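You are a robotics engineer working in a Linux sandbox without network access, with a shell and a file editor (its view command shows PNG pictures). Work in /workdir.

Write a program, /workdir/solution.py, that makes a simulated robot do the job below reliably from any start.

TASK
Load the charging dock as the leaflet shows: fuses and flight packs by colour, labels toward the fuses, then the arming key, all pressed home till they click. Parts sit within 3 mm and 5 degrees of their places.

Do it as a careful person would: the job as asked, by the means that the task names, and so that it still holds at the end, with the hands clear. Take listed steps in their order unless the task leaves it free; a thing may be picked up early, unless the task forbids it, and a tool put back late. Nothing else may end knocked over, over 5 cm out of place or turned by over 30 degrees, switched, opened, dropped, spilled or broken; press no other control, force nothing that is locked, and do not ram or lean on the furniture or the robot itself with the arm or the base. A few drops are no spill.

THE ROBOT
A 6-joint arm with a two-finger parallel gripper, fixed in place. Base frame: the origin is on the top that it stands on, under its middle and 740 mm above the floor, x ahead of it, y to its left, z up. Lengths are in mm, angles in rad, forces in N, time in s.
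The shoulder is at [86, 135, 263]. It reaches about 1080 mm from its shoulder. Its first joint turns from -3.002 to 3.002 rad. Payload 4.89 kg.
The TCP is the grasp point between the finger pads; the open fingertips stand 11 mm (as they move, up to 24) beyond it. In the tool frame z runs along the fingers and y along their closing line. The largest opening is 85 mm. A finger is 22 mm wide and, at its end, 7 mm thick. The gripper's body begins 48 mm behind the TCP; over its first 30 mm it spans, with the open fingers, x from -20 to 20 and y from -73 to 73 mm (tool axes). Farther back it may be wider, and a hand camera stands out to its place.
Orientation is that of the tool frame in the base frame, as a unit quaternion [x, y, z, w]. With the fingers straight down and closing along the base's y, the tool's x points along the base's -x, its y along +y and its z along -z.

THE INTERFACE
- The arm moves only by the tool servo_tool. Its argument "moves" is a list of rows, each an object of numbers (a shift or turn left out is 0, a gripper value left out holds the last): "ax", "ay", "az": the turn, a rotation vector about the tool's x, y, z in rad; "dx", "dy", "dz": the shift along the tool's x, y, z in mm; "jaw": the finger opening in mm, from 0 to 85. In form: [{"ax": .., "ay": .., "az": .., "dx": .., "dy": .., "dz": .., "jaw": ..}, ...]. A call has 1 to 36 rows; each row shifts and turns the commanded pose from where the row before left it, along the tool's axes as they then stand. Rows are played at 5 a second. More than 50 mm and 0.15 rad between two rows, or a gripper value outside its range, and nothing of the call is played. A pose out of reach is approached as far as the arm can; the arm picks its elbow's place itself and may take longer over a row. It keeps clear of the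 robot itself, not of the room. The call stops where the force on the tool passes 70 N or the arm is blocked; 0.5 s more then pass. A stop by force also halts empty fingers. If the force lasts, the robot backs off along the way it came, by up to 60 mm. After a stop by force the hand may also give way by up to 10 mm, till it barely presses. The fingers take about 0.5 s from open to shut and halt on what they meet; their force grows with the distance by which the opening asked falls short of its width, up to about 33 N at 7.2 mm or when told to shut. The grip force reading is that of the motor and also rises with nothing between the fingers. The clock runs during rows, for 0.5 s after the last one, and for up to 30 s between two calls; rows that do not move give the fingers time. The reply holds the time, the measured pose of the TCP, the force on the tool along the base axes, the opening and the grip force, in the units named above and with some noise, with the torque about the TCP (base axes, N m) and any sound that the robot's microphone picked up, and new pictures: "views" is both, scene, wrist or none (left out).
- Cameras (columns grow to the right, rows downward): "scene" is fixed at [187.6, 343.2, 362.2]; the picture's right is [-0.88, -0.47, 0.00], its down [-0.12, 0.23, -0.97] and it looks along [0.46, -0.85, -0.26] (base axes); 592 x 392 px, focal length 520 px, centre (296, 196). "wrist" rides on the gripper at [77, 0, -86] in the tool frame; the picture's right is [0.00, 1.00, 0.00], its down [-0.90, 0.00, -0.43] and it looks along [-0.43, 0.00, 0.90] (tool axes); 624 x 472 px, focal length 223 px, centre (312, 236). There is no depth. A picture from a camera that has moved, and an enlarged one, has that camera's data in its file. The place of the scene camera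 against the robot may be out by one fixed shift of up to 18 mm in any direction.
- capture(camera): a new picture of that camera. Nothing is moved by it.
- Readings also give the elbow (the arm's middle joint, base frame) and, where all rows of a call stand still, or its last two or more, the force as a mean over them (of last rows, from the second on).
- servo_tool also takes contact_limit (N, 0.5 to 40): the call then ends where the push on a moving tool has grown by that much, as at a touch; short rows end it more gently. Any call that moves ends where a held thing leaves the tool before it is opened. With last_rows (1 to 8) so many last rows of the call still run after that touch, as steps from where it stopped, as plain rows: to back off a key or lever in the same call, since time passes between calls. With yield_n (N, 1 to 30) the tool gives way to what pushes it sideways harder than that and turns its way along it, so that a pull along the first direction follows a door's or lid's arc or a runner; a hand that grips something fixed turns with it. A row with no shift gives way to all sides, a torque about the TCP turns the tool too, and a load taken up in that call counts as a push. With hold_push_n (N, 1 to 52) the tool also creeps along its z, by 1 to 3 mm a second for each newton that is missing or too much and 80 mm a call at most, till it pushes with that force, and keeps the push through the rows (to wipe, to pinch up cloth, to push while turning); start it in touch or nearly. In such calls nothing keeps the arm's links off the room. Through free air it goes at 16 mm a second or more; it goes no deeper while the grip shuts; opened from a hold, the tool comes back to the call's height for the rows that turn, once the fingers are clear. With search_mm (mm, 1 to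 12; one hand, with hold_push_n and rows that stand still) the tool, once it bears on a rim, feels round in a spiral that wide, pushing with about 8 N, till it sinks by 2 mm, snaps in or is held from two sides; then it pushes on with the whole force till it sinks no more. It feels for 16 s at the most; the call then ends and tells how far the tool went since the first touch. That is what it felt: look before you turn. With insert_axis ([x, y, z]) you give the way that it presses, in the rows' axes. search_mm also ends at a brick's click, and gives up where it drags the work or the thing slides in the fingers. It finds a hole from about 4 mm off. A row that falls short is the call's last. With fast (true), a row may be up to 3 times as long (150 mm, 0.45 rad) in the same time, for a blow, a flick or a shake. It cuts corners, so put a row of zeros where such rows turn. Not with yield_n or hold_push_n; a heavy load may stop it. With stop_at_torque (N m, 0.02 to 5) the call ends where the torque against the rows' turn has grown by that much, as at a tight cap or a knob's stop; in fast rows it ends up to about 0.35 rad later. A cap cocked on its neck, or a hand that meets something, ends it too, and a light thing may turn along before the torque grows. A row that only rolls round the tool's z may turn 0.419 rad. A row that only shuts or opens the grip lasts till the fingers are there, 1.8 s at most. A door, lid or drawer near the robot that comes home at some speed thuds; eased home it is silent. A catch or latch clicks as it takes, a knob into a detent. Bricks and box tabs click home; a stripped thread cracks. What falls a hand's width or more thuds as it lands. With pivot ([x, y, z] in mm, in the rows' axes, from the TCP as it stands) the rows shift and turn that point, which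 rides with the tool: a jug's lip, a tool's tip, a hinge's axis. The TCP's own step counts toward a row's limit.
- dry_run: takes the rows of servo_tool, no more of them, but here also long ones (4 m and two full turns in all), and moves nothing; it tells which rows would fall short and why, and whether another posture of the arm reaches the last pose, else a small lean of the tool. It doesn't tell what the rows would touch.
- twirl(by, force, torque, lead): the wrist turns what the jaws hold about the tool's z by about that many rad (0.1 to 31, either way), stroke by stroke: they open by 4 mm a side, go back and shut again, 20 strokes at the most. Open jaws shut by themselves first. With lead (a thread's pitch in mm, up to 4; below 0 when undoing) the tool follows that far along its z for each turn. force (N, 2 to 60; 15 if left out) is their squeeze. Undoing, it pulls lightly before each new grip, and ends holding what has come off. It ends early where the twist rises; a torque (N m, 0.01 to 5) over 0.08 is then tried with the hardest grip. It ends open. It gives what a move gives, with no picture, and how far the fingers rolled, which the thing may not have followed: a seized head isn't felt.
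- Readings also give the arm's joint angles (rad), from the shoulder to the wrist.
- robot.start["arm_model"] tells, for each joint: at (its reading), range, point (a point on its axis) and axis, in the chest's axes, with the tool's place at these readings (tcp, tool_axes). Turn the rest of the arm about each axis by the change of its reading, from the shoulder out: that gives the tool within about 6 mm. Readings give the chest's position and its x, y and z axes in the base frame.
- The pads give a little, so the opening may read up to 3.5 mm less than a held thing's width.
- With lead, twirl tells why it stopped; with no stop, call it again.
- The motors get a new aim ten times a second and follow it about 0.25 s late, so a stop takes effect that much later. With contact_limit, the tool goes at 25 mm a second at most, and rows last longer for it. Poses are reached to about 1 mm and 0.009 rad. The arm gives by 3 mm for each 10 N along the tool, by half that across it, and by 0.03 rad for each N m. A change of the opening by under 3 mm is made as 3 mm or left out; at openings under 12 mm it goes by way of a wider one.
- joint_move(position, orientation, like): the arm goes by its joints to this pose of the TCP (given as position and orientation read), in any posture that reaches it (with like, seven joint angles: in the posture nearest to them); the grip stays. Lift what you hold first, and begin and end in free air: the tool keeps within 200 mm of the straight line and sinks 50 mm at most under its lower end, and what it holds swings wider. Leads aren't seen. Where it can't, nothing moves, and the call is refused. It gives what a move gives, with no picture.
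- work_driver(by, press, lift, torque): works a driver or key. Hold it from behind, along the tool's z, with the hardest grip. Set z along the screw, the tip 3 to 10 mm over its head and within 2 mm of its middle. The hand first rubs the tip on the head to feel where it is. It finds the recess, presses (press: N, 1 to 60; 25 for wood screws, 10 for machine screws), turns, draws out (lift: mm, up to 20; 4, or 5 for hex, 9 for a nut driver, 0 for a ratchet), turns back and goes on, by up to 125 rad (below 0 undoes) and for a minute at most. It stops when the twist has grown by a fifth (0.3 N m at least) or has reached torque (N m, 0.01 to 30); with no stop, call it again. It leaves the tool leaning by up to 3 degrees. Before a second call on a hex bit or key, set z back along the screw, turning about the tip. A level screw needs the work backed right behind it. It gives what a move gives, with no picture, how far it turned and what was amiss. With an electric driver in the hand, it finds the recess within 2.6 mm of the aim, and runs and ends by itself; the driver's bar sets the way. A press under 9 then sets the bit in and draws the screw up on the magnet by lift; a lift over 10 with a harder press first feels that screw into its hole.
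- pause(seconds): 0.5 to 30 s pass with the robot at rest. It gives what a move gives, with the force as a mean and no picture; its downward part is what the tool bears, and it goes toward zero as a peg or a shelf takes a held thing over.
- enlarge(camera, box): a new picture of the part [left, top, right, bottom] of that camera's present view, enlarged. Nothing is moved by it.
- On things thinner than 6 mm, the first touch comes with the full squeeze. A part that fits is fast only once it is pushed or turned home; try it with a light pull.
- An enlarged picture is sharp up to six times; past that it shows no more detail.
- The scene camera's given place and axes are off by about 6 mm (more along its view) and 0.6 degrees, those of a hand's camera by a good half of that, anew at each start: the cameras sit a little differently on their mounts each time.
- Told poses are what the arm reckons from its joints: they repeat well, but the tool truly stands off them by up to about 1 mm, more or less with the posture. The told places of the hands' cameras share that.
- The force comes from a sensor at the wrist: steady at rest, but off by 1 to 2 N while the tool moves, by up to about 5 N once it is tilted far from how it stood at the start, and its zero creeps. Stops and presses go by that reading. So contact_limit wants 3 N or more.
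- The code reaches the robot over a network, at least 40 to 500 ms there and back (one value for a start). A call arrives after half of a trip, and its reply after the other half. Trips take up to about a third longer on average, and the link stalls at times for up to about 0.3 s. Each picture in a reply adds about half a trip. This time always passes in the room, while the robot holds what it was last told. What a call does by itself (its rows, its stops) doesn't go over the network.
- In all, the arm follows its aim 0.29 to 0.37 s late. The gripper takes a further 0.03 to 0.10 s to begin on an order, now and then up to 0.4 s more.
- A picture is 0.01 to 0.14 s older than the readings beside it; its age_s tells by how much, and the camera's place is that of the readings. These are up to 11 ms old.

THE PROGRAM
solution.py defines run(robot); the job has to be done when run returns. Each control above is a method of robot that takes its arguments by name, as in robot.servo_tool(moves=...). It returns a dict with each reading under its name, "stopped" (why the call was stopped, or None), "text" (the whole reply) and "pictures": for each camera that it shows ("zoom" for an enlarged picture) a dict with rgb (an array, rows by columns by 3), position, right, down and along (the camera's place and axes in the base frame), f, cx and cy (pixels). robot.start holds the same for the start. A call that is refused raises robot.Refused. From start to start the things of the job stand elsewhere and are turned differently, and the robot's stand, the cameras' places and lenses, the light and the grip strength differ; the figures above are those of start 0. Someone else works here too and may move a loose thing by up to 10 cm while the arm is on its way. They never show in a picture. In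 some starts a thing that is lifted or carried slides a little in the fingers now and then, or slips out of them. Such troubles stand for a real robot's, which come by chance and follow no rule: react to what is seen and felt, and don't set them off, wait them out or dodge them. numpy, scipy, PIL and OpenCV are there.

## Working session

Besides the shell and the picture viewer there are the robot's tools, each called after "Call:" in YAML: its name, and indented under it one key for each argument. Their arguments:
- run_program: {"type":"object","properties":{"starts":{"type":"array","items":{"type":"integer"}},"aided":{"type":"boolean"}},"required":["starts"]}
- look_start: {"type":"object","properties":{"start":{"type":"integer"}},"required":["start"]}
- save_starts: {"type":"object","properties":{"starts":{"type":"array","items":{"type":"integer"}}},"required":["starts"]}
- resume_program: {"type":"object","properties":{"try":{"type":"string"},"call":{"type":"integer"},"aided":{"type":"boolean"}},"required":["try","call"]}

Start 0 reads:
clock: 0.0
position: [624.5, 27.3, 251.0]
orientation: [-0.001, 1.0, 0.0, 0.0]
contact_force: [0.0, 0.0, 0.0]
torque: [0.0, 0.0, 0.0]
width: 85.3
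grip_force: 0.1
joint angles: [-0.19, 0.243, 0.0, 1.812, 2.054, 1.571, -0.192]
elbow: [162.1, -12.9, 676.1]
chest position: [-0.1, -0.0, 263.0]
chest axes: [[1.0, 0.0002, 0.0], [-0.0002, 1.0, 0.0], [0.0, 0.0, 1.0]]
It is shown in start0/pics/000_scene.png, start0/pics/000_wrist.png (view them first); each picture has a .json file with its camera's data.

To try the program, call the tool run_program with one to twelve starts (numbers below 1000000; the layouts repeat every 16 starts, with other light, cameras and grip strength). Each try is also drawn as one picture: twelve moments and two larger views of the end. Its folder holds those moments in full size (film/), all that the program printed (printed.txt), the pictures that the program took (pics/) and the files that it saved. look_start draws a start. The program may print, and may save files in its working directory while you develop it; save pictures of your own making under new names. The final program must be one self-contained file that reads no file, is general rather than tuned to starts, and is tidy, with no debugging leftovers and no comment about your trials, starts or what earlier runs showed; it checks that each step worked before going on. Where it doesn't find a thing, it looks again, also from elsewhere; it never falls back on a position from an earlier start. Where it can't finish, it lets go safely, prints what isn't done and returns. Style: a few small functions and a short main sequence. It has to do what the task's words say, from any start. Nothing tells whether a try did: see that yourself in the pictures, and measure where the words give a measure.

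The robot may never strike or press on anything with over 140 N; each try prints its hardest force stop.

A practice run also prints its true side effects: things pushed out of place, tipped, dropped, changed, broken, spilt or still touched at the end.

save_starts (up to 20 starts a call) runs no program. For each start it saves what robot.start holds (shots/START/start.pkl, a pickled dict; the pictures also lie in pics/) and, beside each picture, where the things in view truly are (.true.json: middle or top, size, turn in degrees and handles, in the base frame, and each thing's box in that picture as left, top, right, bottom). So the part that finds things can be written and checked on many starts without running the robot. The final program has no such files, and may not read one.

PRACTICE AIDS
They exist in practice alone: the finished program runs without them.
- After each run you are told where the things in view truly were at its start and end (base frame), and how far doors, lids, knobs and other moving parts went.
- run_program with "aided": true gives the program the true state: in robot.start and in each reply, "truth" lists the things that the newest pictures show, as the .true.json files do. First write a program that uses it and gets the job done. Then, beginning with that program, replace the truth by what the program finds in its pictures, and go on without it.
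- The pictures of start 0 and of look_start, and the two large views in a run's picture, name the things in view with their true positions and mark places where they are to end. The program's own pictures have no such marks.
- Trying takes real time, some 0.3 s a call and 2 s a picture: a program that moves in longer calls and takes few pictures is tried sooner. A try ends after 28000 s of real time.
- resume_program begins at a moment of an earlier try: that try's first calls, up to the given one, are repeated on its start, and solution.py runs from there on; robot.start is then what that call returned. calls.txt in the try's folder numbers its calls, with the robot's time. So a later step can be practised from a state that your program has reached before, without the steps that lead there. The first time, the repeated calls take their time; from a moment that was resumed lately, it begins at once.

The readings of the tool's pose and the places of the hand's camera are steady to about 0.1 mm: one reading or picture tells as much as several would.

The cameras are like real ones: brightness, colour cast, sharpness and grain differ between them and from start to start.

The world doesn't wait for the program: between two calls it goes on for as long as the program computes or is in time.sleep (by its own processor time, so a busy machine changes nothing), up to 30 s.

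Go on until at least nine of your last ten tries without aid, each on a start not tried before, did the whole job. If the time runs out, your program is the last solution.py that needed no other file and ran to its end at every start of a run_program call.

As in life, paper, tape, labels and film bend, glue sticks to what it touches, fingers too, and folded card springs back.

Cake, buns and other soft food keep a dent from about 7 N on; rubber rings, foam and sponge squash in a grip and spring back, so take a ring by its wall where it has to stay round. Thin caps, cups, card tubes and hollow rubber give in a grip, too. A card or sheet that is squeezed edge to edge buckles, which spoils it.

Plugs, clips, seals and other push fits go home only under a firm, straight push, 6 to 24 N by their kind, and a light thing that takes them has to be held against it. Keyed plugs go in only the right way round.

```bash
cd /workdir; ls -laR . | head -50; cat start0/pics/*.json; nproc; python3 -c "import cv2, scipy, numpy; print(cv2.__version__, scipy.__version__, numpy.__version__)"
```

```text
.:
total 16
drwxr-xr-x  4 agent agent 4096 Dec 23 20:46 .
drwxr-xr-x 22 root  root  4096 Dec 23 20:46 ..
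drwxr-xr-x  2 agent agent 4096 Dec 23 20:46 pics
drwxr-xr-x  3 agent agent 4096 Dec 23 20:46 start0

./pics:
total 8
drwxr-xr-x 2 agent agent 4096 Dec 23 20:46 .
drwxr-xr-x 4 agent agent 4096 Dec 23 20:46 ..

./start0:
total 12
drwxr-xr-x 3 agent agent 4096 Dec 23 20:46 .
drwxr-xr-x 4 agent agent 4096 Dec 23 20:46 ..
drwxr-xr-x 2 agent agent 4096 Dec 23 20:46 pics

./start0/pics:
total 828
drwxr-xr-x 2 agent agent   4096 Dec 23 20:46 .
drwxr-xr-x 3 agent agent   4096 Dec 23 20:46 ..
-rw-r--r-- 1 agent agent    194 Jan  1  1970 000_scene.json
-rw-r--r-- 1 agent agent 369634 Jan  1  1970 000_scene.png
-rw-r--r-- 1 agent agent    192 Jan  1  1970 000_wrist.json
-rw-r--r-- 1 agent agent 456860 Jan  1  1970 000_wrist.png
{"position": [187.6, 343.2, 362.2], "right": [-0.8823, -0.4708, 0.0], "down": [-0.1201, 0.225, -0.9669], "along": [0.4552, -0.8531, -0.255], "f": 520.0, "cx": 296.0, "cy": 196.0, "age_s": 0.045}{"position": [547.8, 27.1, 336.6], "right": [0.0001, 1.0, -0.0004], "down": [0.9029, 0.0001, 0.4299], "along": [0.4299, -0.0004, -0.9029], "f": 223.0, "cx": 312.0, "cy": 236.0, "age_s": 0.045}2
4.12.0 1.16.1 2.3.5
```

View /workdir/start0/pics/000_scene.png

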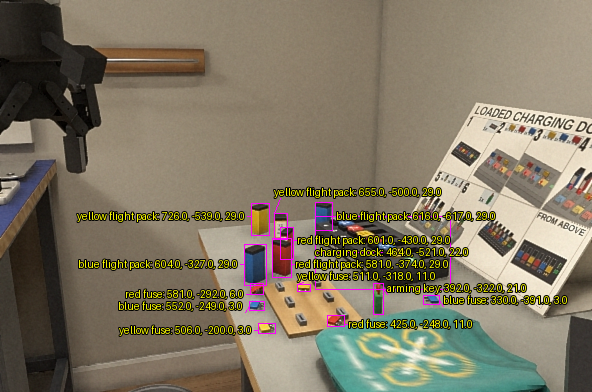

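View /workdir/start0/pics/000_wrist.png

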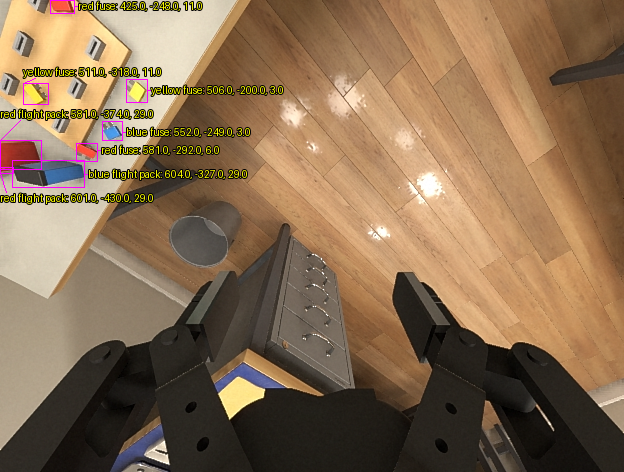

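Call:
save_starts:
  starts: [0,1,2,3,4,5,6,7,8,9,10,11,12,13,14,15]

```text
shots/0: start.pkl, pics/000_scene.true.json, pics/000_wrist.true.json
shots/1: start.pkl, pics/000_scene.true.json, pics/000_wrist.true.json
shots/2: start.pkl, pics/000_scene.true.json, pics/000_wrist.true.json
shots/3: start.pkl, pics/000_scene.true.json, pics/000_wrist.true.json
shots/4: start.pkl, pics/000_scene.true.json, pics/000_wrist.true.json
shots/5: start.pkl, pics/000_scene.true.json, pics/000_wrist.true.json
shots/6: start.pkl, pics/000_scene.true.json, pics/000_wrist.true.json
shots/7: start.pkl, pics/000_scene.true.json, pics/000_wrist.true.json
shots/8: start.pkl, pics/000_scene.true.json, pics/000_wrist.true.json
shots/9: start.pkl, pics/000_scene.true.json, pics/000_wrist.true.json
shots/10: start.pkl, pics/000_scene.true.json, pics/000_wrist.true.json
shots/11: start.pkl, pics/000_scene.true.json, pics/000_wrist.true.json
shots/12: start.pkl, pics/000_scene.true.json, pics/000_wrist.true.json
shots/13: start.pkl, pics/000_scene.true.json, pics/000_wrist.true.json
shots/14: start.pkl, pics/000_scene.true.json, pics/000_wrist.true.json
shots/15: start.pkl, pics/000_scene.true.json, pics/000_wrist.true.json
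```

Call:
look_start:
  start: 1

```text
clock: 0.0
position: [157.9, -354.3, 286.5]
orientation: [0.0, 1.0, 0.0, 0.0]
contact_force: [0.0, 0.0, 0.0]
torque: [0.0, 0.0, 0.0]
width: 85.3
grip_force: 0.1
joint angles: [-1.674, -0.295, 0.0, 2.234, 1.939, 1.571, -1.674]
elbow: [80.2, 122.1, 670.0]
chest position: [-0.1, 0.2, 262.9]
chest axes: [[1.0, 0.0002, 0.0], [-0.0002, 1.0, 0.0], [0.0, 0.0, 1.0]]
pictures: runs/002_start1/pics/000_scene.png, runs/002_start1/pics/000_wrist.png
```

```bash
cd /workdir; ls -R shots/0; cat shots/0/pics/000_scene.true.json; echo; python3 -c "
import pickle
d=pickle.load(open('shots/0/start.pkl','rb'))
for k,v in d.items():
    if k=='pictures':
        for c,p in v.items(): print(c,{a:(b if a!='rgb' else b.shape) for a,b in p.items()})
    else: print(k,v)
"
```

```text
shots/0:
pics
start.pkl

shots/0/pics:
000_scene.json
000_scene.png
000_scene.true.json
000_wrist.json
000_wrist.png
000_wrist.true.json
{"time_s": 0.0, "things": [{"name": "charging dock", "centre": [464.0, -521.0, 22.0], "size": [260.0, 124.0, 44.0], "yaw": 142.0, "tilt": 0, "foot_top_z": [0.0, 44.0], "box": [315, 216, 450, 289]}, {"name": "blue fuse", "centre": [330.0, -391.0, 3.0], "size": [19.0, 5.0, 19.0], "yaw": -58.0, "tilt": 90, "foot_top_z": [0.0, 5.0], "box": [423, 295, 439, 304]}, {"name": "blue flight pack", "centre": [616.0, -617.0, 29.0], "size": [19.0, 30.0, 58.0], "yaw": 84.0, "tilt": 0, "foot_top_z": [0.0, 58.0], "box": [315, 202, 332, 230]}, {"name": "red fuse", "centre": [581.0, -292.0, 6.0], "size": [19.0, 5.0, 19.0], "yaw": -135.0, "tilt": 90, "foot_top_z": [0.0, 13.0], "box": [250, 283, 263, 294]}, {"name": "red flight pack", "centre": [581.0, -374.0, 29.0], "size": [15.0, 30.0, 58.0], "yaw": 80.0, "tilt": 0, "foot_top_z": [0.0, 58.0], "box": [272,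 238, 291, 277]}, {"name": "yellow fuse", "centre": [506.0, -200.0, 3.0], "size": [19.0, 5.0, 19.0], "yaw": 135.0, "tilt": 90, "foot_top_z": [0.0, 5.0], "box": [258, 323, 275, 333]}, {"name": "yellow flight pack", "centre": [726.0, -539.0, 29.0], "size": [23.0, 30.0, 58.0], "yaw": -12.0, "tilt": 0, "foot_top_z": [0.0, 58.0], "box": [251, 203, 269, 235]}, {"name": "red fuse", "centre": [425.0, -248.0, 11.0], "size": [19.0, 5.0, 19.0], "yaw": 89.0, "tilt": 90, "foot_top_z": [8.0, 13.0], "box": [327, 315, 344, 326]}, {"name": "red flight pack", "centre": [601.0, -430.0, 29.0], "size": [15.0, 30.0, 58.0], "yaw": -170.0, "tilt": 0, "foot_top_z": [0.0, 58.0], "box": [280, 227, 293, 259]}, {"name": "blue fuse", "centre": [552.0, -249.0, 3.0], "size": [19.0, 5.0, 19.0], "yaw": 107.0, "tilt": 90, "foot_top_z": [0.0, 5.0], "box": [249, 301, 264, 310]}, {"name": "blue flight pack", "centre": [604.0, -327.0, 29.0], "size": [19.0, 30.0, 58.0], "yaw": -13.0, "tilt": 0, "foot_top_z": [0.0, 58.0], "box": [244, 244, 266, 285]}, {"name": "yellow fuse", "centre": [511.0, -318.0, 11.0], "size": [19.0, 5.0, 19.0], "yaw": 20.0, "tilt": 90, "foot_top_z": [8.0, 13.0], "box": [297, 284, 310, 291]}, {"name": "yellow flight pack", "centre": [655.0, -500.0, 29.0], "size": [23.0, 30.0, 58.0], "yaw": -146.0, "tilt": 0, "foot_top_z": [0.0, 58.0], "box": [274, 213, 287, 239]}, {"name": "arming key", "centre": [392.0, -322.0, 21.0], "size": [10.0, 21.0, 42.0], "yaw": -152.0, "tilt": 0, "foot_top_z": [0.0, 42.0], "box": [373, 283, 383, 314]}]}
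stopped None
text clock: 0.0
position: [624.5, 27.3, 251.0]
orientation: [-0.001, 1.0, 0.0, 0.0]
contact_force: [0.0, 0.0, 0.0]
torque: [0.0, 0.0, 0.0]
width: 85.3
grip_force: 0.1
joint angles: [-0.19, 0.243, 0.0, 1.812, 2.054, 1.571, -0.192]
elbow: [162.1, -12.9, 676.1]
chest position: [-0.1, -0.0, 263.0]
chest axes: [[1.0, 0.0002, 0.0], [-0.0002, 1.0, 0.0], [0.0, 0.0, 1.0]]
clock 0.0
position [624.5, 27.3, 251.0]
orientation [-0.001, 1.0, 0.0, 0.0]
contact_force [0.0, 0.0, 0.0]
torque [0.0, 0.0, 0.0]
width 85.3
grip_force 0.1
joint angles [-0.19, 0.243, 0.0, 1.812, 2.054, 1.571, -0.192]
elbow [162.1, -12.9, 676.1]
chest position [-0.1, -0.0, 263.0]
chest axes [[1.0, 0.0002, 0.0], [-0.0002, 1.0, 0.0], [0.0, 0.0, 1.0]]
scene {'position': array([187.6, 343.2, 362.2]), 'right': array([-0.8823, -0.4708,  0.    ]), 'down': array([-0.1201,  0.225 , -0.9669]), 'along': array([ 0.4552, -0.8531, -0.255 ]), 'f': 520.0, 'cx': 296.0, 'cy': 196.0, 'age_s': 0.045, 'rgb': (392, 592, 3)}
wrist {'position': array([547.8,  27.1, 336.6]), 'right': array([ 1.e-04,  1.e+00, -4.e-04]), 'down': array([9.029e-01, 1.000e-04, 4.299e-01]), 'along': array([ 4.299e-01, -4.000e-04, -9.029e-01]), 'f': 223.0, 'cx': 312.0, 'cy': 236.0, 'age_s': 0.045, 'rgb': (472, 624, 3)}
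arm_model {'at': [-0.19076, 0.2433, 0.0, 1.81165, 2.05443, 1.57167, -0.19146], 'range': [[-2.96706, 2.96706], [-1.65806, 1.95477], [0.0, 0.0], [0.03491, 2.86234], [-1.15192, 4.76475], [-2.96706, 2.96706], [-3.05433, 3.05433]], 'point': [[60.0, 0.0, 0.0], [86.2, 135.5, 0.0], [86.2, 135.5, 0.0], [161.9, -12.5, 412.5], [502.5, -78.3, 230.0], [526.6, 46.4, 230.0], [624.7, 27.4, 130.0]], 'axis': [[0.0, 0.0, 1.0], [0.1895, 0.9819, 0.0], [0.0, 0.0, 0.0], [0.1895, 0.9819, 0.0], [-0.1895, -0.9819, 0.0], [-0.9819, 0.1895, 0.0005], [-0.0007, -0.0007, -1.0]], 'slides': [False, False, False, False, False, False, False], 'tcp': [624.6, 27.3, -12.1], 'tool_axes': [[-1.0, -0.0008, 0.0007], [-0.0008, 1.0, -0.0007], [-0.0007, -0.0007, -1.0]]}
```

```bash
cd /workdir; mkdir -p v; python3 -c "
import pickle, numpy as np, cv2
for part in range(2):
  ims=[]
  for s in range(8*part,8*part+8):
    d=pickle.load(open(f'shots/{s}/start.pkl','rb'))
    p=d['pictures']['scene']; im=p['rgb'][:,:,::-1].copy()
    print(s,d['position'],np.round(d['orientation'],2),p['position'],p['along'],p['f'],im.shape,d['pictures']['wrist']['f'],d['pictures']['wrist']['rgb'].shape, d['chest position'] if 'chest position' in d else '')
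    im=cv2.resize(im,(592,392))
    cv2.putText(im,str(s),(5,25),0,1,(0,0,255),2); ims.append(im)
  ims.append(np.zeros_like(ims[0]))
  cv2.imwrite(f'v/scenes{part}.png',np.vstack([np.hstack(ims[i*3:i*3+3]) for i in range(3)]))
"
```

```text
0 [624.5, 27.3, 251.0] [-0.  1.  0.  0.] [187.6 343.2 362.2] [ 0.4552 -0.8531 -0.255 ] 520.0 (392, 592, 3) 223.0 (472, 624, 3) [-0.1, -0.0, 263.0]
1 [157.9, -354.3, 286.5] [0. 1. 0. 0.] [395.2 608.2 324.1] [ 0.3196 -0.9226 -0.2159] 538.5 (392, 592, 3) 223.0 (472, 624, 3) [-0.1, 0.2, 262.9]
2 [552.5, 94.8, 253.7] [0. 1. 0. 0.] [1426.5  293.4  520.9] [-0.8429 -0.34   -0.4171] 538.5 (392, 592, 3) 223.0 (472, 624, 3) [-0.0, -0.1, 263.0]
3 [449.4, -329.4, 276.7] [0. 1. 0. 0.] [ 479.9 -938.9  302.4] [ 0.396   0.878  -0.2689] 535.4 (392, 592, 3) 223.0 (472, 624, 3) [0.3, 0.0, 262.8]
4 [641.4, -36.5, 324.0] [0. 1. 0. 0.] [167.8 483.7 456.5] [ 0.7474 -0.5323 -0.3974] 512.0 (392, 592, 3) 223.0 (472, 624, 3) [0.0, -0.1, 263.0]
5 [398.7, -240.2, 282.7] [0. 1. 0. 0.] [ 76.8 668.6 435. ] [ 0.6682 -0.6748 -0.3133] 519.0 (392, 592, 3) 223.0 (472, 624, 3) [-0.1, 0.0, 262.9]
6 [381.8, -249.4, 282.1] [0. 1. 0. 0.] [1438.4  -57.4  506. ] [-0.8851  0.0364 -0.4639] 507.6 (392, 592, 3) 223.0 (472, 624, 3) [0.1, -0.1, 263.0]
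7 [296.6, -323.8, 261.2] [0. 1. 0. 0.] [ 430.1 -997.4  432.8] [ 0.3993  0.8499 -0.3437] 538.5 (392, 592, 3) 223.0 (472, 624, 3) [-0.1, 0.1, 263.1]
8 [512.4, -20.4, 293.4] [0. 1. 0. 0.] [ 16.1 425.2 394.1] [ 0.8495 -0.3984 -0.3459] 538.5 (392, 592, 3) 223.0 (472, 624, 3) [-0.1, 0.1, 263.0]
9 [509.7, -206.9, 190.6] [0. 1. 0. 0.] [ 408.7 -773.3  450.7] [ 0.4768  0.7587 -0.4438] 526.0 (392, 592, 3) 223.0 (472, 624, 3) [-0.1, -0.0, 263.0]
10 [541.1, 320.7, 275.8] [0. 1. 0. 0.] [1283.   679.5  438.8] [-0.6734 -0.6569 -0.3393] 538.5 (392, 592, 3) 223.0 (472, 624, 3) [-0.1, -0.1, 262.9]
11 [344.3, -350.5, 344.7] [-0.  1.  0.  0.] [423.2 507.1 307.3] [ 0.2317 -0.9511 -0.2045] 538.5 (392, 592, 3) 223.0 (472, 624, 3) [-0.0, -0.1, 263.1]
12 [19.2, -502.6, 284.0] [-0.  1. -0.  0.] [1178.6 -715.3  462.6] [-0.8722  0.3432 -0.3486] 538.5 (392, 592, 3) 223.0 (472, 624, 3) [0.2, -0.0, 263.1]
13 [382.3, -283.0, 286.1] [0. 1. 0. 0.] [-52.8 496.9 494.5] [ 0.8195 -0.4433 -0.3631] 538.5 (392, 592, 3) 223.0 (472, 624, 3) [0.0, 0.1, 263.0]
14 [422.6, 275.5, 251.6] [0. 1. 0. 0.] [ 237.9 -783.4  482.9] [ 0.6298  0.6304 -0.4537] 537.0 (392, 592, 3) 223.0 (472, 624, 3) [-0.1, -0.1, 263.0]
15 [440.5, -414.3, 294.2] [-0.  1.  0. -0.] [1391.7  555.8  464.2] [-0.7002 -0.6257 -0.3438] 538.5 (392, 592, 3) 223.0 (472, 624, 3) [-0.0, 0.1, 263.0]
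```

View /workdir/v/scenes0.png

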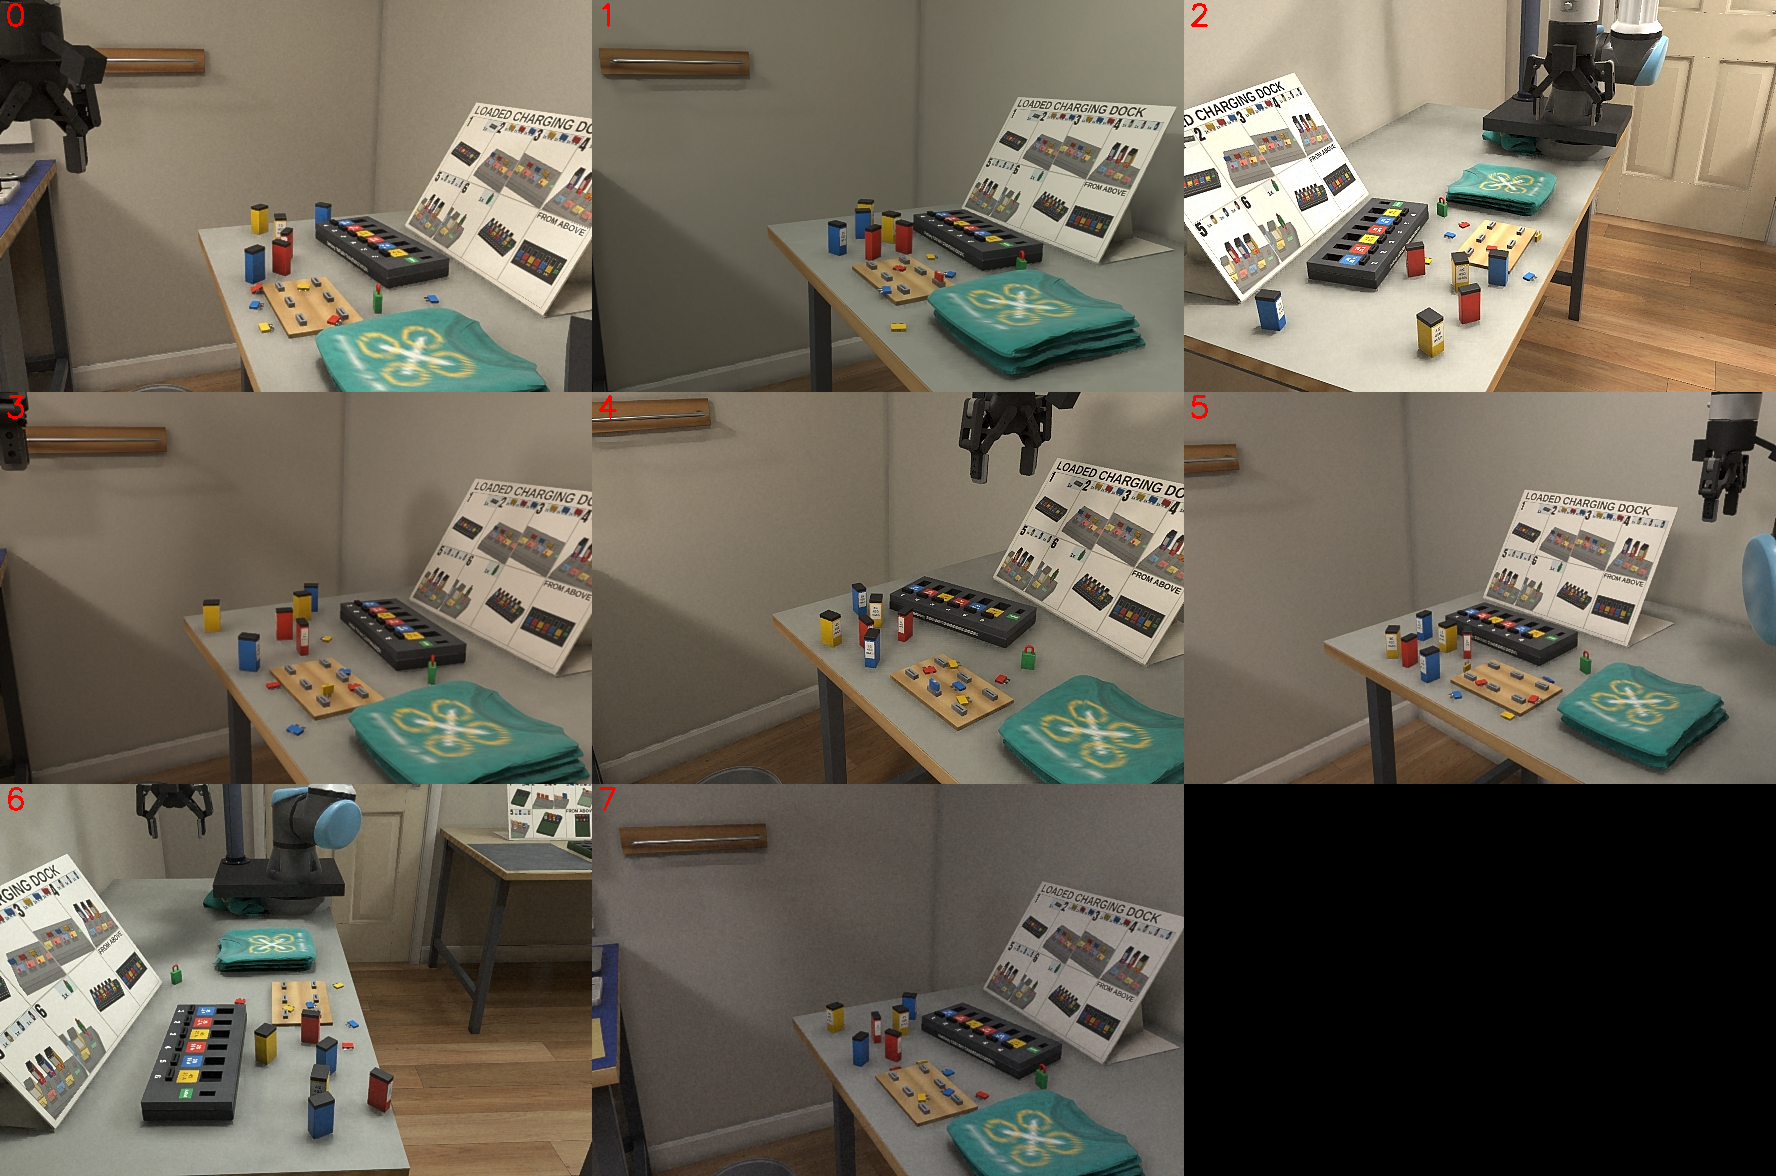

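View /workdir/v/scenes1.png

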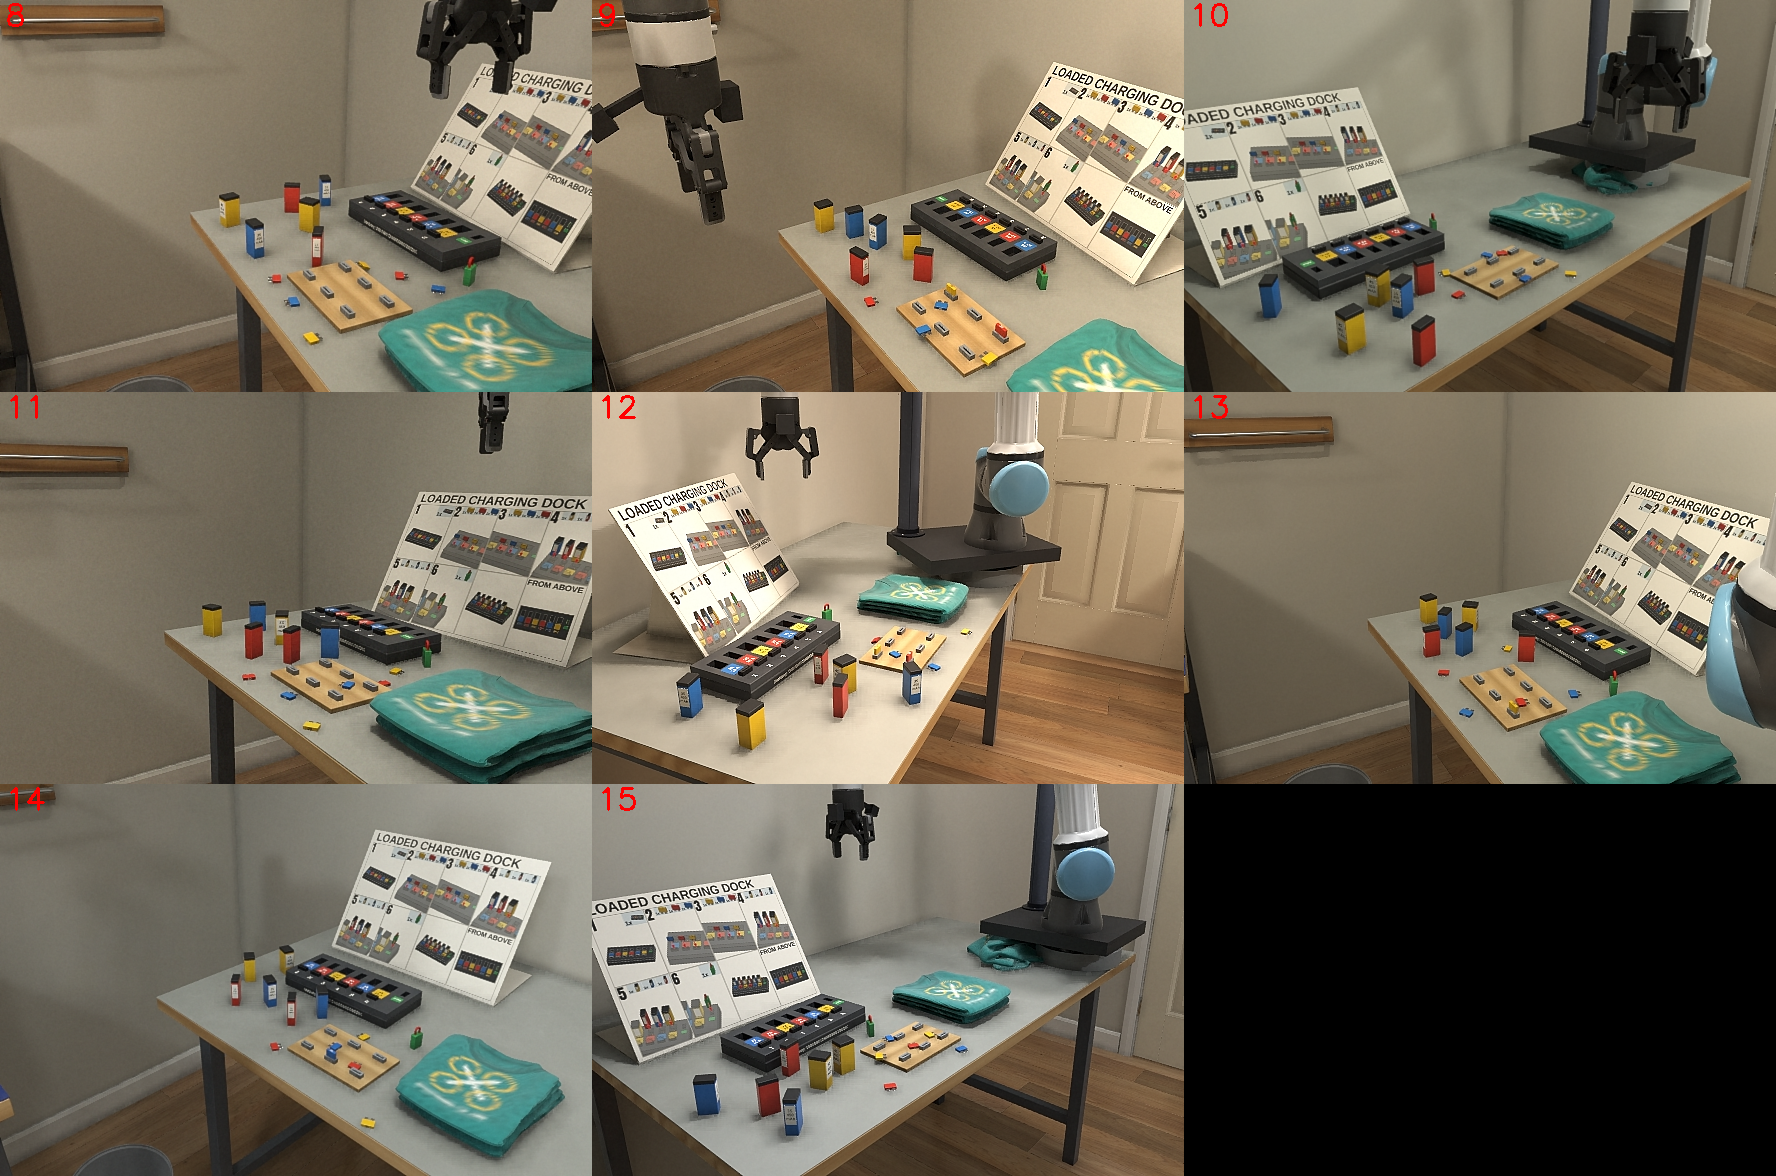

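```bash
cd /workdir; python3 -c "
import json
for s in range(16):
    t=json.load(open(f'shots/{s}/pics/000_scene.true.json'))['things']
    print('---',s,len(t))
    for x in sorted(t,key=lambda x:(x['name'].split()[-1],x['name'])):
        if 'pack' in x['name']: continue
        print('  ',x['name'],[int(v) for v in x['centre']],x['yaw'],x['tilt'],x['foot_top_z'],{k:v for k,v in x.items() if k not in ('name','centre','yaw','tilt','foot_top_z','box','size')} or '')
"
```

```text
--- 0 14
   charging dock [464, -521, 22] 142.0 0 [0.0, 44.0] 
   blue fuse [330, -391, 3] -58.0 90 [0.0, 5.0] 
   blue fuse [552, -249, 3] 107.0 90 [0.0, 5.0] 
   red fuse [581, -292, 6] -135.0 90 [0.0, 13.0] 
   red fuse [425, -248, 11] 89.0 90 [8.0, 13.0] 
   yellow fuse [506, -200, 3] 135.0 90 [0.0, 5.0] 
   yellow fuse [511, -318, 11] 20.0 90 [8.0, 13.0] 
   arming key [392, -322, 21] -152.0 0 [0.0, 42.0] 
--- 1 15
   charging dock [557, -359, 22] 132.0 0 [0.0, 44.0] 
   blue fuse [564, -190, 3] -97.0 90 [0.0, 5.0] 
   blue fuse [634, -76, 11] -65.0 90 [8.0, 13.0] 
   red fuse [640, -171, 11] 169.0 90 [8.0, 13.0] 
   red fuse [566, -127, 19] 135.0 0 [9.0, 28.0] 
   yellow fuse [585, 13, 3] -158.0 90 [0.0, 5.0] 
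   yellow fuse [609, -262, 3] 114.0 90 [0.0, 5.0] 
   arming key [455, -230, 21] -157.0 0 [0.0, 42.0] 
   dock leaflet [413, -539, 133] 134.0 0 [0.0, 265.0] 
--- 2 16
   charging dock [682, -218, 22] -172.0 0 [0.0, 44.0] 
   blue fuse [595, -106, 3] -98.0 90 [0.0, 5.0] 
   blue fuse [672, 81, 3] -16.0 90 [0.0, 5.0] 
   red fuse [624, -8, 11] -81.0 90 [8.0, 13.0] 
   red fuse [543, -99, 3] 154.0 90 [0.0, 5.0] 
   yellow fuse [542, 56, 10] 167.0 180 [0.0, 19.0] 
   yellow fuse [691, -105, 3] 98.0 90 [0.0, 5.0] 
   arming key [518, -158, 21] -18.0 0 [0.0, 42.0] 
   folded teal t-shirt [383, -85, 31] -179.0 0 [18.0, 43.0] 
   folded teal t-shirt [376, -89, 10] 179.0 0 [-2.0, 22.0] 
--- 3 14
   charging dock [1017, -187, -38] -99.0 0 [-60.0, -16.0] 
   blue fuse [855, -286, -49] -34.0 90 [-52.0, -47.0] 
   blue fuse [724, -396, -57] -61.0 90 [-60.0, -55.0] 
   red fuse [743, -274, -57] 178.0 90 [-60.0, -55.0] 
   red fuse [842, -338, -49] -10.0 90 [-52.0, -47.0] 
   yellow fuse [793, -348, -42] -172.0 4 [-52.0, -32.0] 
   yellow fuse [900, -137, -57] 42.0 90 [-60.0, -55.0] 
   arming key [967, -352, -39] -37.0 0 [-60.0, -18.0] 
--- 4 16
   charging dock [821, -142, 22] -164.0 0 [0.0, 44.0] 
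   blue fuse [633, 34, 11] -3.0 90 [8.0, 13.0] 
   blue fuse [645, 70, 19] 180.0 0 [9.0, 28.0] 
   red fuse [696, 39, 11] -106.0 90 [8.0, 13.0] 
   red fuse [615, -45, 3] 109.0 90 [0.0, 5.0] 
   yellow fuse [602, 49, 11] 156.0 90 [8.0, 13.0] 
   yellow fuse [683, -5, 11] 153.0 90 [8.0, 13.0] 
   arming key [619, -106, 21] -48.0 0 [0.0, 42.0] 
   folded teal t-shirt [433, -35, 31] -179.0 0 [18.0, 43.0] 
   folded teal t-shirt [426, -39, 10] 179.0 0 [-2.0, 22.0] 
--- 5 16
   charging dock [729, -70, 22] -180.0 0 [0.0, 44.0] 
   blue fuse [554, 28, 6] -15.0 115 [0.0, 12.0] 
   blue fuse [634, 171, 3] -29.0 90 [0.0, 5.0] 
   red fuse [620, 121, 11] -112.0 90 [8.0, 13.0] 
   red fuse [521, 101, 11] 107.0 90 [8.0, 13.0] 
   yellow fuse [529, 155, 3] -176.0 90 [0.0, 5.0] 
   yellow fuse [687, 91, 10] 102.0 180 [0.0, 19.0] 
   arming key [529, -52, 21] -109.0 0 [0.0, 42.0] 
   folded teal t-shirt [383, 15, 31] -179.0 0 [18.0, 43.0] 
   folded teal t-shirt [376, 11, 10] 179.0 0 [-2.0, 22.0] 
--- 6 16
   charging dock [780, -175, 22] -2.0 0 [0.0, 44.0] 
   blue fuse [617, 10, 11] 9.0 90 [8.0, 13.0] 
   blue fuse [676, 78, 3] -151.0 90 [0.0, 5.0] 
   red fuse [744, 62, 3] -94.0 90 [0.0, 5.0] 
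   red fuse [583, -125, 3] 75.0 90 [0.0, 5.0] 
   yellow fuse [527, 70, 3] 123.0 90 [0.0, 5.0] 
   yellow fuse [628, -32, 11] 57.0 90 [8.0, 13.0] 
   arming key [498, -261, 21] -132.0 0 [0.0, 42.0] 
   folded teal t-shirt [383, -85, 31] -179.0 0 [18.0, 43.0] 
   folded teal t-shirt [376, -89, 10] 179.0 0 [-2.0, 22.0] 
--- 7 15
   charging dock [1009, -201, -38] -77.0 0 [-60.0, -16.0] Traceback (most recent call last):
  File "<string>", line 8, in <module>
    print('  ',x['name'],[int(v) for v in x['centre']],x['yaw'],x['tilt'],x['foot_top_z'],{k:v for k,v in x.items() if k not in ('name','centre','yaw','tilt','foot_top_z','box','size')} or '')
                                                       ~^^^^^^^
KeyError: 'yaw'
```

View /workdir/runs/002_start1/pics/000_scene.png

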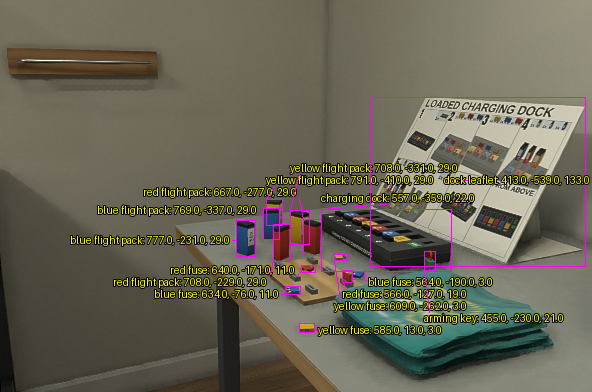

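```bash
cd /workdir; python3 -c "
import json
for s in range(7,16):
    t=json.load(open(f'shots/{s}/pics/000_scene.true.json'))['things']
    print('---',s,len(t))
    for x in sorted(t,key=lambda x:(x['name'].split()[-1],x['name'])):
        if 'pack' in x['name'] or 'shirt' in x['name']: continue
        print('  ',x['name'],[int(v) for v in x['centre']],x.get('yaw'),x.get('tilt'),x.get('foot_top_z'),{k:v for k,v in x.items() if k not in ('name','centre','yaw','tilt','foot_top_z','box','size')} or '')
print(json.load(open('shots/1/pics/000_scene.true.json'))['things'][-1])
"; python3 -c "
import pickle
for s in range(16):
    d=pickle.load(open(f'/workdir/shots/{s}/start.pkl','rb'))
    print(s,d['joint angles'],d['arm_model']['point'][0], d['width'])
"; python3 -c "import torch" ; python3 -c "import sklearn"; python3 -c "import mujoco"; python3 -c "import numba"; which gcc g++; free -g; pip list 2>/dev/null
```

```text
--- 7 15
   charging dock [1009, -201, -38] -77.0 0 [-60.0, -16.0] 
   duster [239, 20, 4] None None None {'corners': [[320.0, 116.0, 1.0], [157.0, 103.0, 1.0], [164.0, -74.0, 1.0], [333.0, -63.0, 1.0]], 'top_z': 20.0, 'own_corners': [[164.0, -74.0, 1.0], [333.0, -63.0, 1.0], [320.0, 116.0, 1.0], [157.0, 103.0, 1.0]], 'lies_open': 0.95}
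   blue fuse [880, -264, -57] 10.0 90 [-60.0, -55.0] 
   blue fuse [839, -331, -49] -153.0 90 [-52.0, -47.0] 
   red fuse [799, -219, -54] -177.0 116 [-60.0, -47.0] 
   red fuse [891, -356, -57] 111.0 90 [-60.0, -55.0] 
   yellow fuse [795, -331, -49] -114.0 90 [-52.0, -47.0] 
   yellow fuse [854, -219, -54] 175.0 115 [-60.0, -47.0] 
   arming key [1003, -370, -39] 175.0 0 [-60.0, -18.0] 
--- 8 16
   charging dock [719, -128, 22] -178.0 0 [0.0, 44.0] 
   blue fuse [547, -33, 3] 47.0 90 [0.0, 5.0] 
   blue fuse [606, 169, 3] -12.0 90 [0.0, 5.0] 
   red fuse [676, 164, 3] -22.0 90 [0.0, 5.0] 
   red fuse [604, -11, 3] 149.0 90 [0.0, 5.0] 
   yellow fuse [520, 179, 3] -179.0 90 [0.0, 5.0] 
   yellow fuse [653, 27, 6] -9.0 113 [0.0, 12.0] 
   arming key [547, -89, 21] -154.0 0 [0.0, 42.0] 
--- 9 15
   charging dock [1000, -130, -38] 93.0 0 [-60.0, -16.0] 
   duster [239, 20, 4] None None None {'corners': [[320.0, 116.0, 1.0], [157.0, 103.0, 1.0], [164.0, -74.0, 1.0], [333.0, -63.0, 1.0]], 'top_z': 20.0, 'own_corners': [[164.0, -74.0, 1.0], [333.0, -63.0, 1.0], [320.0, 116.0, 1.0], [157.0, 103.0, 1.0]], 'lies_open': 0.95}
   blue fuse [814, -261, -49] -50.0 90 [-52.0, -47.0] 
   blue fuse [757, -295, -49] 175.0 90 [-52.0, -47.0] 
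   red fuse [734, -188, -57] -102.0 90 [-60.0, -55.0] 
   red fuse [840, -360, -41] -90.0 0 [-51.0, -32.0] 
   yellow fuse [798, -381, -49] 8.0 90 [-52.0, -47.0] 
   yellow fuse [840, -250, -41] -90.0 0 [-51.0, -32.0] 
   arming key [987, -298, -39] -28.0 0 [-60.0, -18.0] 
--- 10 16
   charging dock [787, -62, 22] -1.0 0 [0.0, 44.0] 
   blue fuse [637, 86, 11] -77.0 90 [8.0, 13.0] 
   blue fuse [655, 188, 11] -177.0 90 [8.0, 13.0] 
   red fuse [757, 143, 3] 3.0 90 [0.0, 5.0] 
   red fuse [608, 97, 11] 146.0 90 [8.0, 13.0] 
   yellow fuse [578, 229, 3] -54.0 90 [0.0, 5.0] 
   yellow fuse [724, 71, 3] -121.0 90 [0.0, 5.0] 
   arming key [616, -81, 21] 155.0 0 [0.0, 42.0] 
--- 11 16
   charging dock [529, -452, 22] 135.0 0 [0.0, 44.0] 
   blue fuse [529, -199, 11] -104.0 90 [8.0, 13.0] 
   blue fuse [602, -162, 3] 150.0 90 [0.0, 5.0] 
   red fuse [680, -217, 3] -153.0 90 [0.0, 5.0] 
   red fuse [482, -235, 3] -135.0 90 [0.0, 5.0] 
   yellow fuse [553, -80, 3] 172.0 90 [0.0, 5.0] 
   yellow fuse [462, -290, 3] 65.0 90 [0.0, 5.0] 
   arming key [419, -336, 21] -170.0 0 [0.0, 42.0] 
   dock leaflet [313, -569, 133] 142.0 0 [0.0, 265.0] 
--- 12 16
   charging dock [298, -591, 22] 132.0 0 [0.0, 44.0] 
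   blue fuse [367, -384, 11] 21.0 90 [8.0, 13.0] 
   blue fuse [422, -338, 3] -152.0 90 [0.0, 5.0] 
   red fuse [403, -375, 19] 135.0 0 [9.0, 28.0] 
   red fuse [294, -393, 7] -42.0 117 [0.0, 13.0] 
   yellow fuse [313, -212, 3] -49.0 90 [0.0, 5.0] 
   yellow fuse [361, -417, 19] 135.0 0 [9.0, 28.0] 
   arming key [171, -458, 21] -145.0 0 [0.0, 42.0] 
   dock leaflet [56, -658, 133] 146.0 0 [0.0, 265.0] 
--- 13 16
   charging dock [694, -122, 22] -174.0 0 [0.0, 44.0] 
   blue fuse [550, -7, 3] 157.0 90 [0.0, 5.0] 
   blue fuse [586, 175, 3] -148.0 90 [0.0, 5.0] 
   red fuse [709, 158, 3] 57.0 90 [0.0, 5.0] 
   red fuse [559, 90, 11] 166.0 90 [8.0, 13.0] 
   yellow fuse [540, 120, 19] 180.0 0 [9.0, 28.0] 
   yellow fuse [739, 11, 3] -48.0 90 [0.0, 5.0] 
   arming key [525, -66, 21] -124.0 0 [0.0, 42.0] 
   dock leaflet [697, -347, 133] 174.0 0 [0.0, 265.0] 
--- 14 16
   charging dock [986, -175, -38] -88.0 0 [-60.0, -16.0] 
   blue fuse [813, -283, -49] 0.0 90 [-52.0, -47.0] 
   blue fuse [780, -305, -41] -90.0 0 [-51.0, -32.0] 
   red fuse [748, -205, -57] -120.0 90 [-60.0, -55.0] 
   red fuse [796, -344, -49] -80.0 90 [-52.0, -47.0] 
   yellow fuse [713, -438, -57] -63.0 90 [-60.0, -55.0] 
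   yellow fuse [881, -292, -57] -7.0 90 [-60.0, -55.0] 
   arming key [925, -375, -39] 84.0 0 [-60.0, -18.0] 
   spare clockwise propeller [274, 248, 7] -2.0 0 [4.0, 10.0] 
   spare clockwise propeller [270, 292, 7] 4.0 0 [4.0, 10.0] 
--- 15 16
   charging dock [805, -201, 22] -176.0 0 [0.0, 44.0] 
   blue fuse [714, -51, 11] -118.0 90 [8.0, 13.0] 
   blue fuse [649, 70, 3] -16.0 90 [0.0, 5.0] 
   red fuse [829, 57, 3] -38.0 90 [0.0, 5.0] 
   red fuse [705, 1, 11] 150.0 90 [8.0, 13.0] 
   yellow fuse [649, -1, 11] 71.0 90 [8.0, 13.0] 
   yellow fuse [773, -15, 11] 45.0 90 [8.0, 13.0] 
   arming key [708, -102, 21] -31.0 0 [0.0, 42.0] 
{'name': 'dock leaflet', 'centre': [413.0, -539.0, 133.0], 'size': [420.0, 193.0, 265.0], 'yaw': 134.0, 'tilt': 0, 'foot_top_z': [0.0, 265.0], 'box': [370, 97, 585, 266]}
0 [-0.19, 0.243, 0.0, 1.812, 2.054, 1.571, -0.192] [60.0, 0.0, 0.0] 85.3
1 [-1.674, -0.295, 0.0, 2.234, 1.939, 1.571, -1.674] [60.0, 0.0, 0.0] 85.3
2 [-0.08, 0.096, 0.0, 1.981, 2.077, 1.571, -0.079] [60.0, 0.0, 0.0] 85.1
3 [-0.969, 0.089, 0.0, 1.923, 2.012, 1.571, -0.969] [60.0, 0.0, 0.0] 85.2
4 [-0.295, 0.216, 0.0, 1.644, 1.861, 1.571, -0.297] [60.0, 0.0, 0.0] 85.0
5 [-0.946, -0.155, 0.0, 2.142, 1.986, 1.571, -0.946] [60.0, 0.0, 0.0] 85.2
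6 [-0.995, -0.176, 0.0, 2.159, 1.983, 1.571, -0.993] [60.0, 0.0, 0.0] 85.2
7 [-1.279, -0.168, 0.0, 2.213, 2.046, 1.571, -1.279] [60.0, 0.0, 0.0] 85.3
8 [-0.346, -0.068, 0.0, 2.037, 1.969, 1.571, -0.346] [60.0, 0.0, 0.0] 85.1
9 [-0.705, 0.173, 0.0, 2.084, 2.258, 1.571, -0.705] [60.0, 0.0, 0.0] 85.3
10 [0.354, 0.244, 0.0, 1.74, 1.986, 1.571, 0.354] [60.0, 0.0, 0.0] 85.2
11 [-1.192, -0.115, 0.0, 1.939, 1.826, 1.569, -1.194] [60.0, 0.0, 0.0] 85.1
12 [-1.922, 0.066, 0.0, 1.929, 1.997, 1.571, -1.923] [60.0, 0.0, 0.0] 85.1
13 [-1.038, -0.122, 0.0, 2.105, 1.983, 1.571, -1.038] [60.0, 0.0, 0.0] 85.2
14 [0.351, -0.012, 0.0, 2.101, 2.089, 1.569, 0.349] [60.0, 0.0, 0.0] 85.1
15 [-1.068, 0.194, 0.0, 1.754, 1.948, 1.573, -1.072] [60.0, 0.0, 0.0] 85.1
               total        used        free      shared  buff/cache   available
Mem:               3           0           3           0           0           3
Swap:              0           0           0Traceback (most recent call last):
  File "<string>", line 1, in <module>
    import torch
ModuleNotFoundError: No module named 'torch'
Traceback (most recent call last):
  File "<string>", line 1, in <module>
    import sklearn
ModuleNotFoundError: No module named 'sklearn'
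Traceback (most recent call last):
  File "<string>", line 1, in <module>
    import numba
ModuleNotFoundError: No module named 'numba'
which: no gcc in (/usr/local/sbin:/usr/local/bin:/usr/sbin:/usr/bin:/sbin:/bin)
which: no g++ in (/usr/local/sbin:/usr/local/bin:/usr/sbin:/usr/bin:/sbin:/bin)
```

```bash
cd /workdir; mkdir -p dev; cat > dev/base.py <<'EOF'
import numpy as np, cv2, pickle, json
from scipy.spatial.transform import Rotation as Rot

def unit(v):
    v=np.asarray(v,float); return v/np.linalg.norm(v)
def down(yaw, lean=0.0):
    """tool x opposite to heading yaw; lean>0 points the fingers toward the heading"""
    return Rot.from_euler('z',yaw).as_matrix()@Rot.from_euler('y',-lean).as_matrix()@np.diag([-1.,1,-1])
class Arm:
    def __init__(s,robot):
        s.r=robot; s.take(robot.start)
    def take(s,rep):
        s.rep=rep; s.p=np.array(rep['position'],float); s.R=Rot.from_quat(rep['orientation']).as_matrix(); return rep
    def rows(s,p,R,step=40,turn=0.13,p0=None,R0=None):
        p0=s.p if p0 is None else p0; R0=s.R if R0 is None else R0
        rv=Rot.from_matrix(R0.T@R).as_rotvec(); d=np.asarray(p,float)-p0
        n=max(1,int(np.ceil(max(np.linalg.norm(d)/step,np.linalg.norm(rv)/turn))))
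        out=[]
        for i in range(n):
            Ri=R0@Rot.from_rotvec(rv*i/n).as_matrix(); t=Ri.T@d/n
            out.append(dict(dx=t[0],dy=t[1],dz=t[2],ax=rv[0]/n,ay=rv[1]/n,az=rv[2]/n))
        return out
    def go(s,p,R=None,step=40,**k):
        R=s.R if R is None else R
        rows=s.rows(p,R,step)
        while rows:
            s.take(s.r.servo_tool(moves=rows[:36],**k)); rows=rows[36:]
            if s.rep['stopped']: print('STOP',s.rep['stopped']); break
        print('go err',np.round(s.p-p,1),np.round(Rot.from_matrix(s.R.T@R).as_rotvec(),3))
        return s.rep
    def jaw(s,w):
        return s.take(s.r.servo_tool(moves=[dict(jaw=w)]))
def proj(c,P):
    d=np.asarray(P,float)-c['position']; z=d@c['along']
    return np.stack([c['cx']+c['f']*(d@c['right'])/z,c['cy']+c['f']*(d@c['down'])/z],-1)
EOF
cat > dev/e1.py <<'EOF'
def run(robot):
    a=Arm(robot)
    T=robot.start['truth']
    print(T if isinstance(T,dict) else len(T))
    r=robot.enlarge(camera='scene',box=[0,60,200,310]); print(r['text'])
    print({k:v for k,v in r['pictures']['zoom'].items() if k!='rgb'}, r['pictures']['zoom']['rgb'].shape)
    dock=np.array([682,-218,44.])
    # leaflet
    a.go([680,-120,260],down(-np.pi/2,0.6))
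    r=robot.capture(camera='wrist'); print(r['text'])
    c=r['pictures']['wrist']
    robot.enlarge(camera='wrist',box=[156,60,468,296])
    a.go([682,-200,150],down(-np.pi/2,0.0))
    r=robot.capture(camera='wrist')
    c=r['pictures']['wrist']
    for dx in (-80,0,80):
        u=proj(c,dock+[dx,0,0]); r=robot.enlarge(camera='wrist',box=[u[0]-78,u[1]-59,u[0]+78,u[1]+59]); print(r['text'])
        print({k:v for k,v in r['pictures']['zoom'].items() if k!='rgb'}, r['pictures']['zoom']['rgb'].shape)
    a.go([620,-20,110],down(0,0.0))
    r=robot.capture(camera='wrist')
    c=r['pictures']['wrist']
    for P in ([624,-8,11],[542,56,10],[595,-106,3],[518,-158,21]):
        u=proj(c,P); robot.enlarge(camera='wrist',box=[u[0]-52,u[1]-39,u[0]+52,u[1]+39])
    print(r['truth'])
EOF
cat dev/base.py dev/e1.py > solution.py
```

```text
(no output)
```

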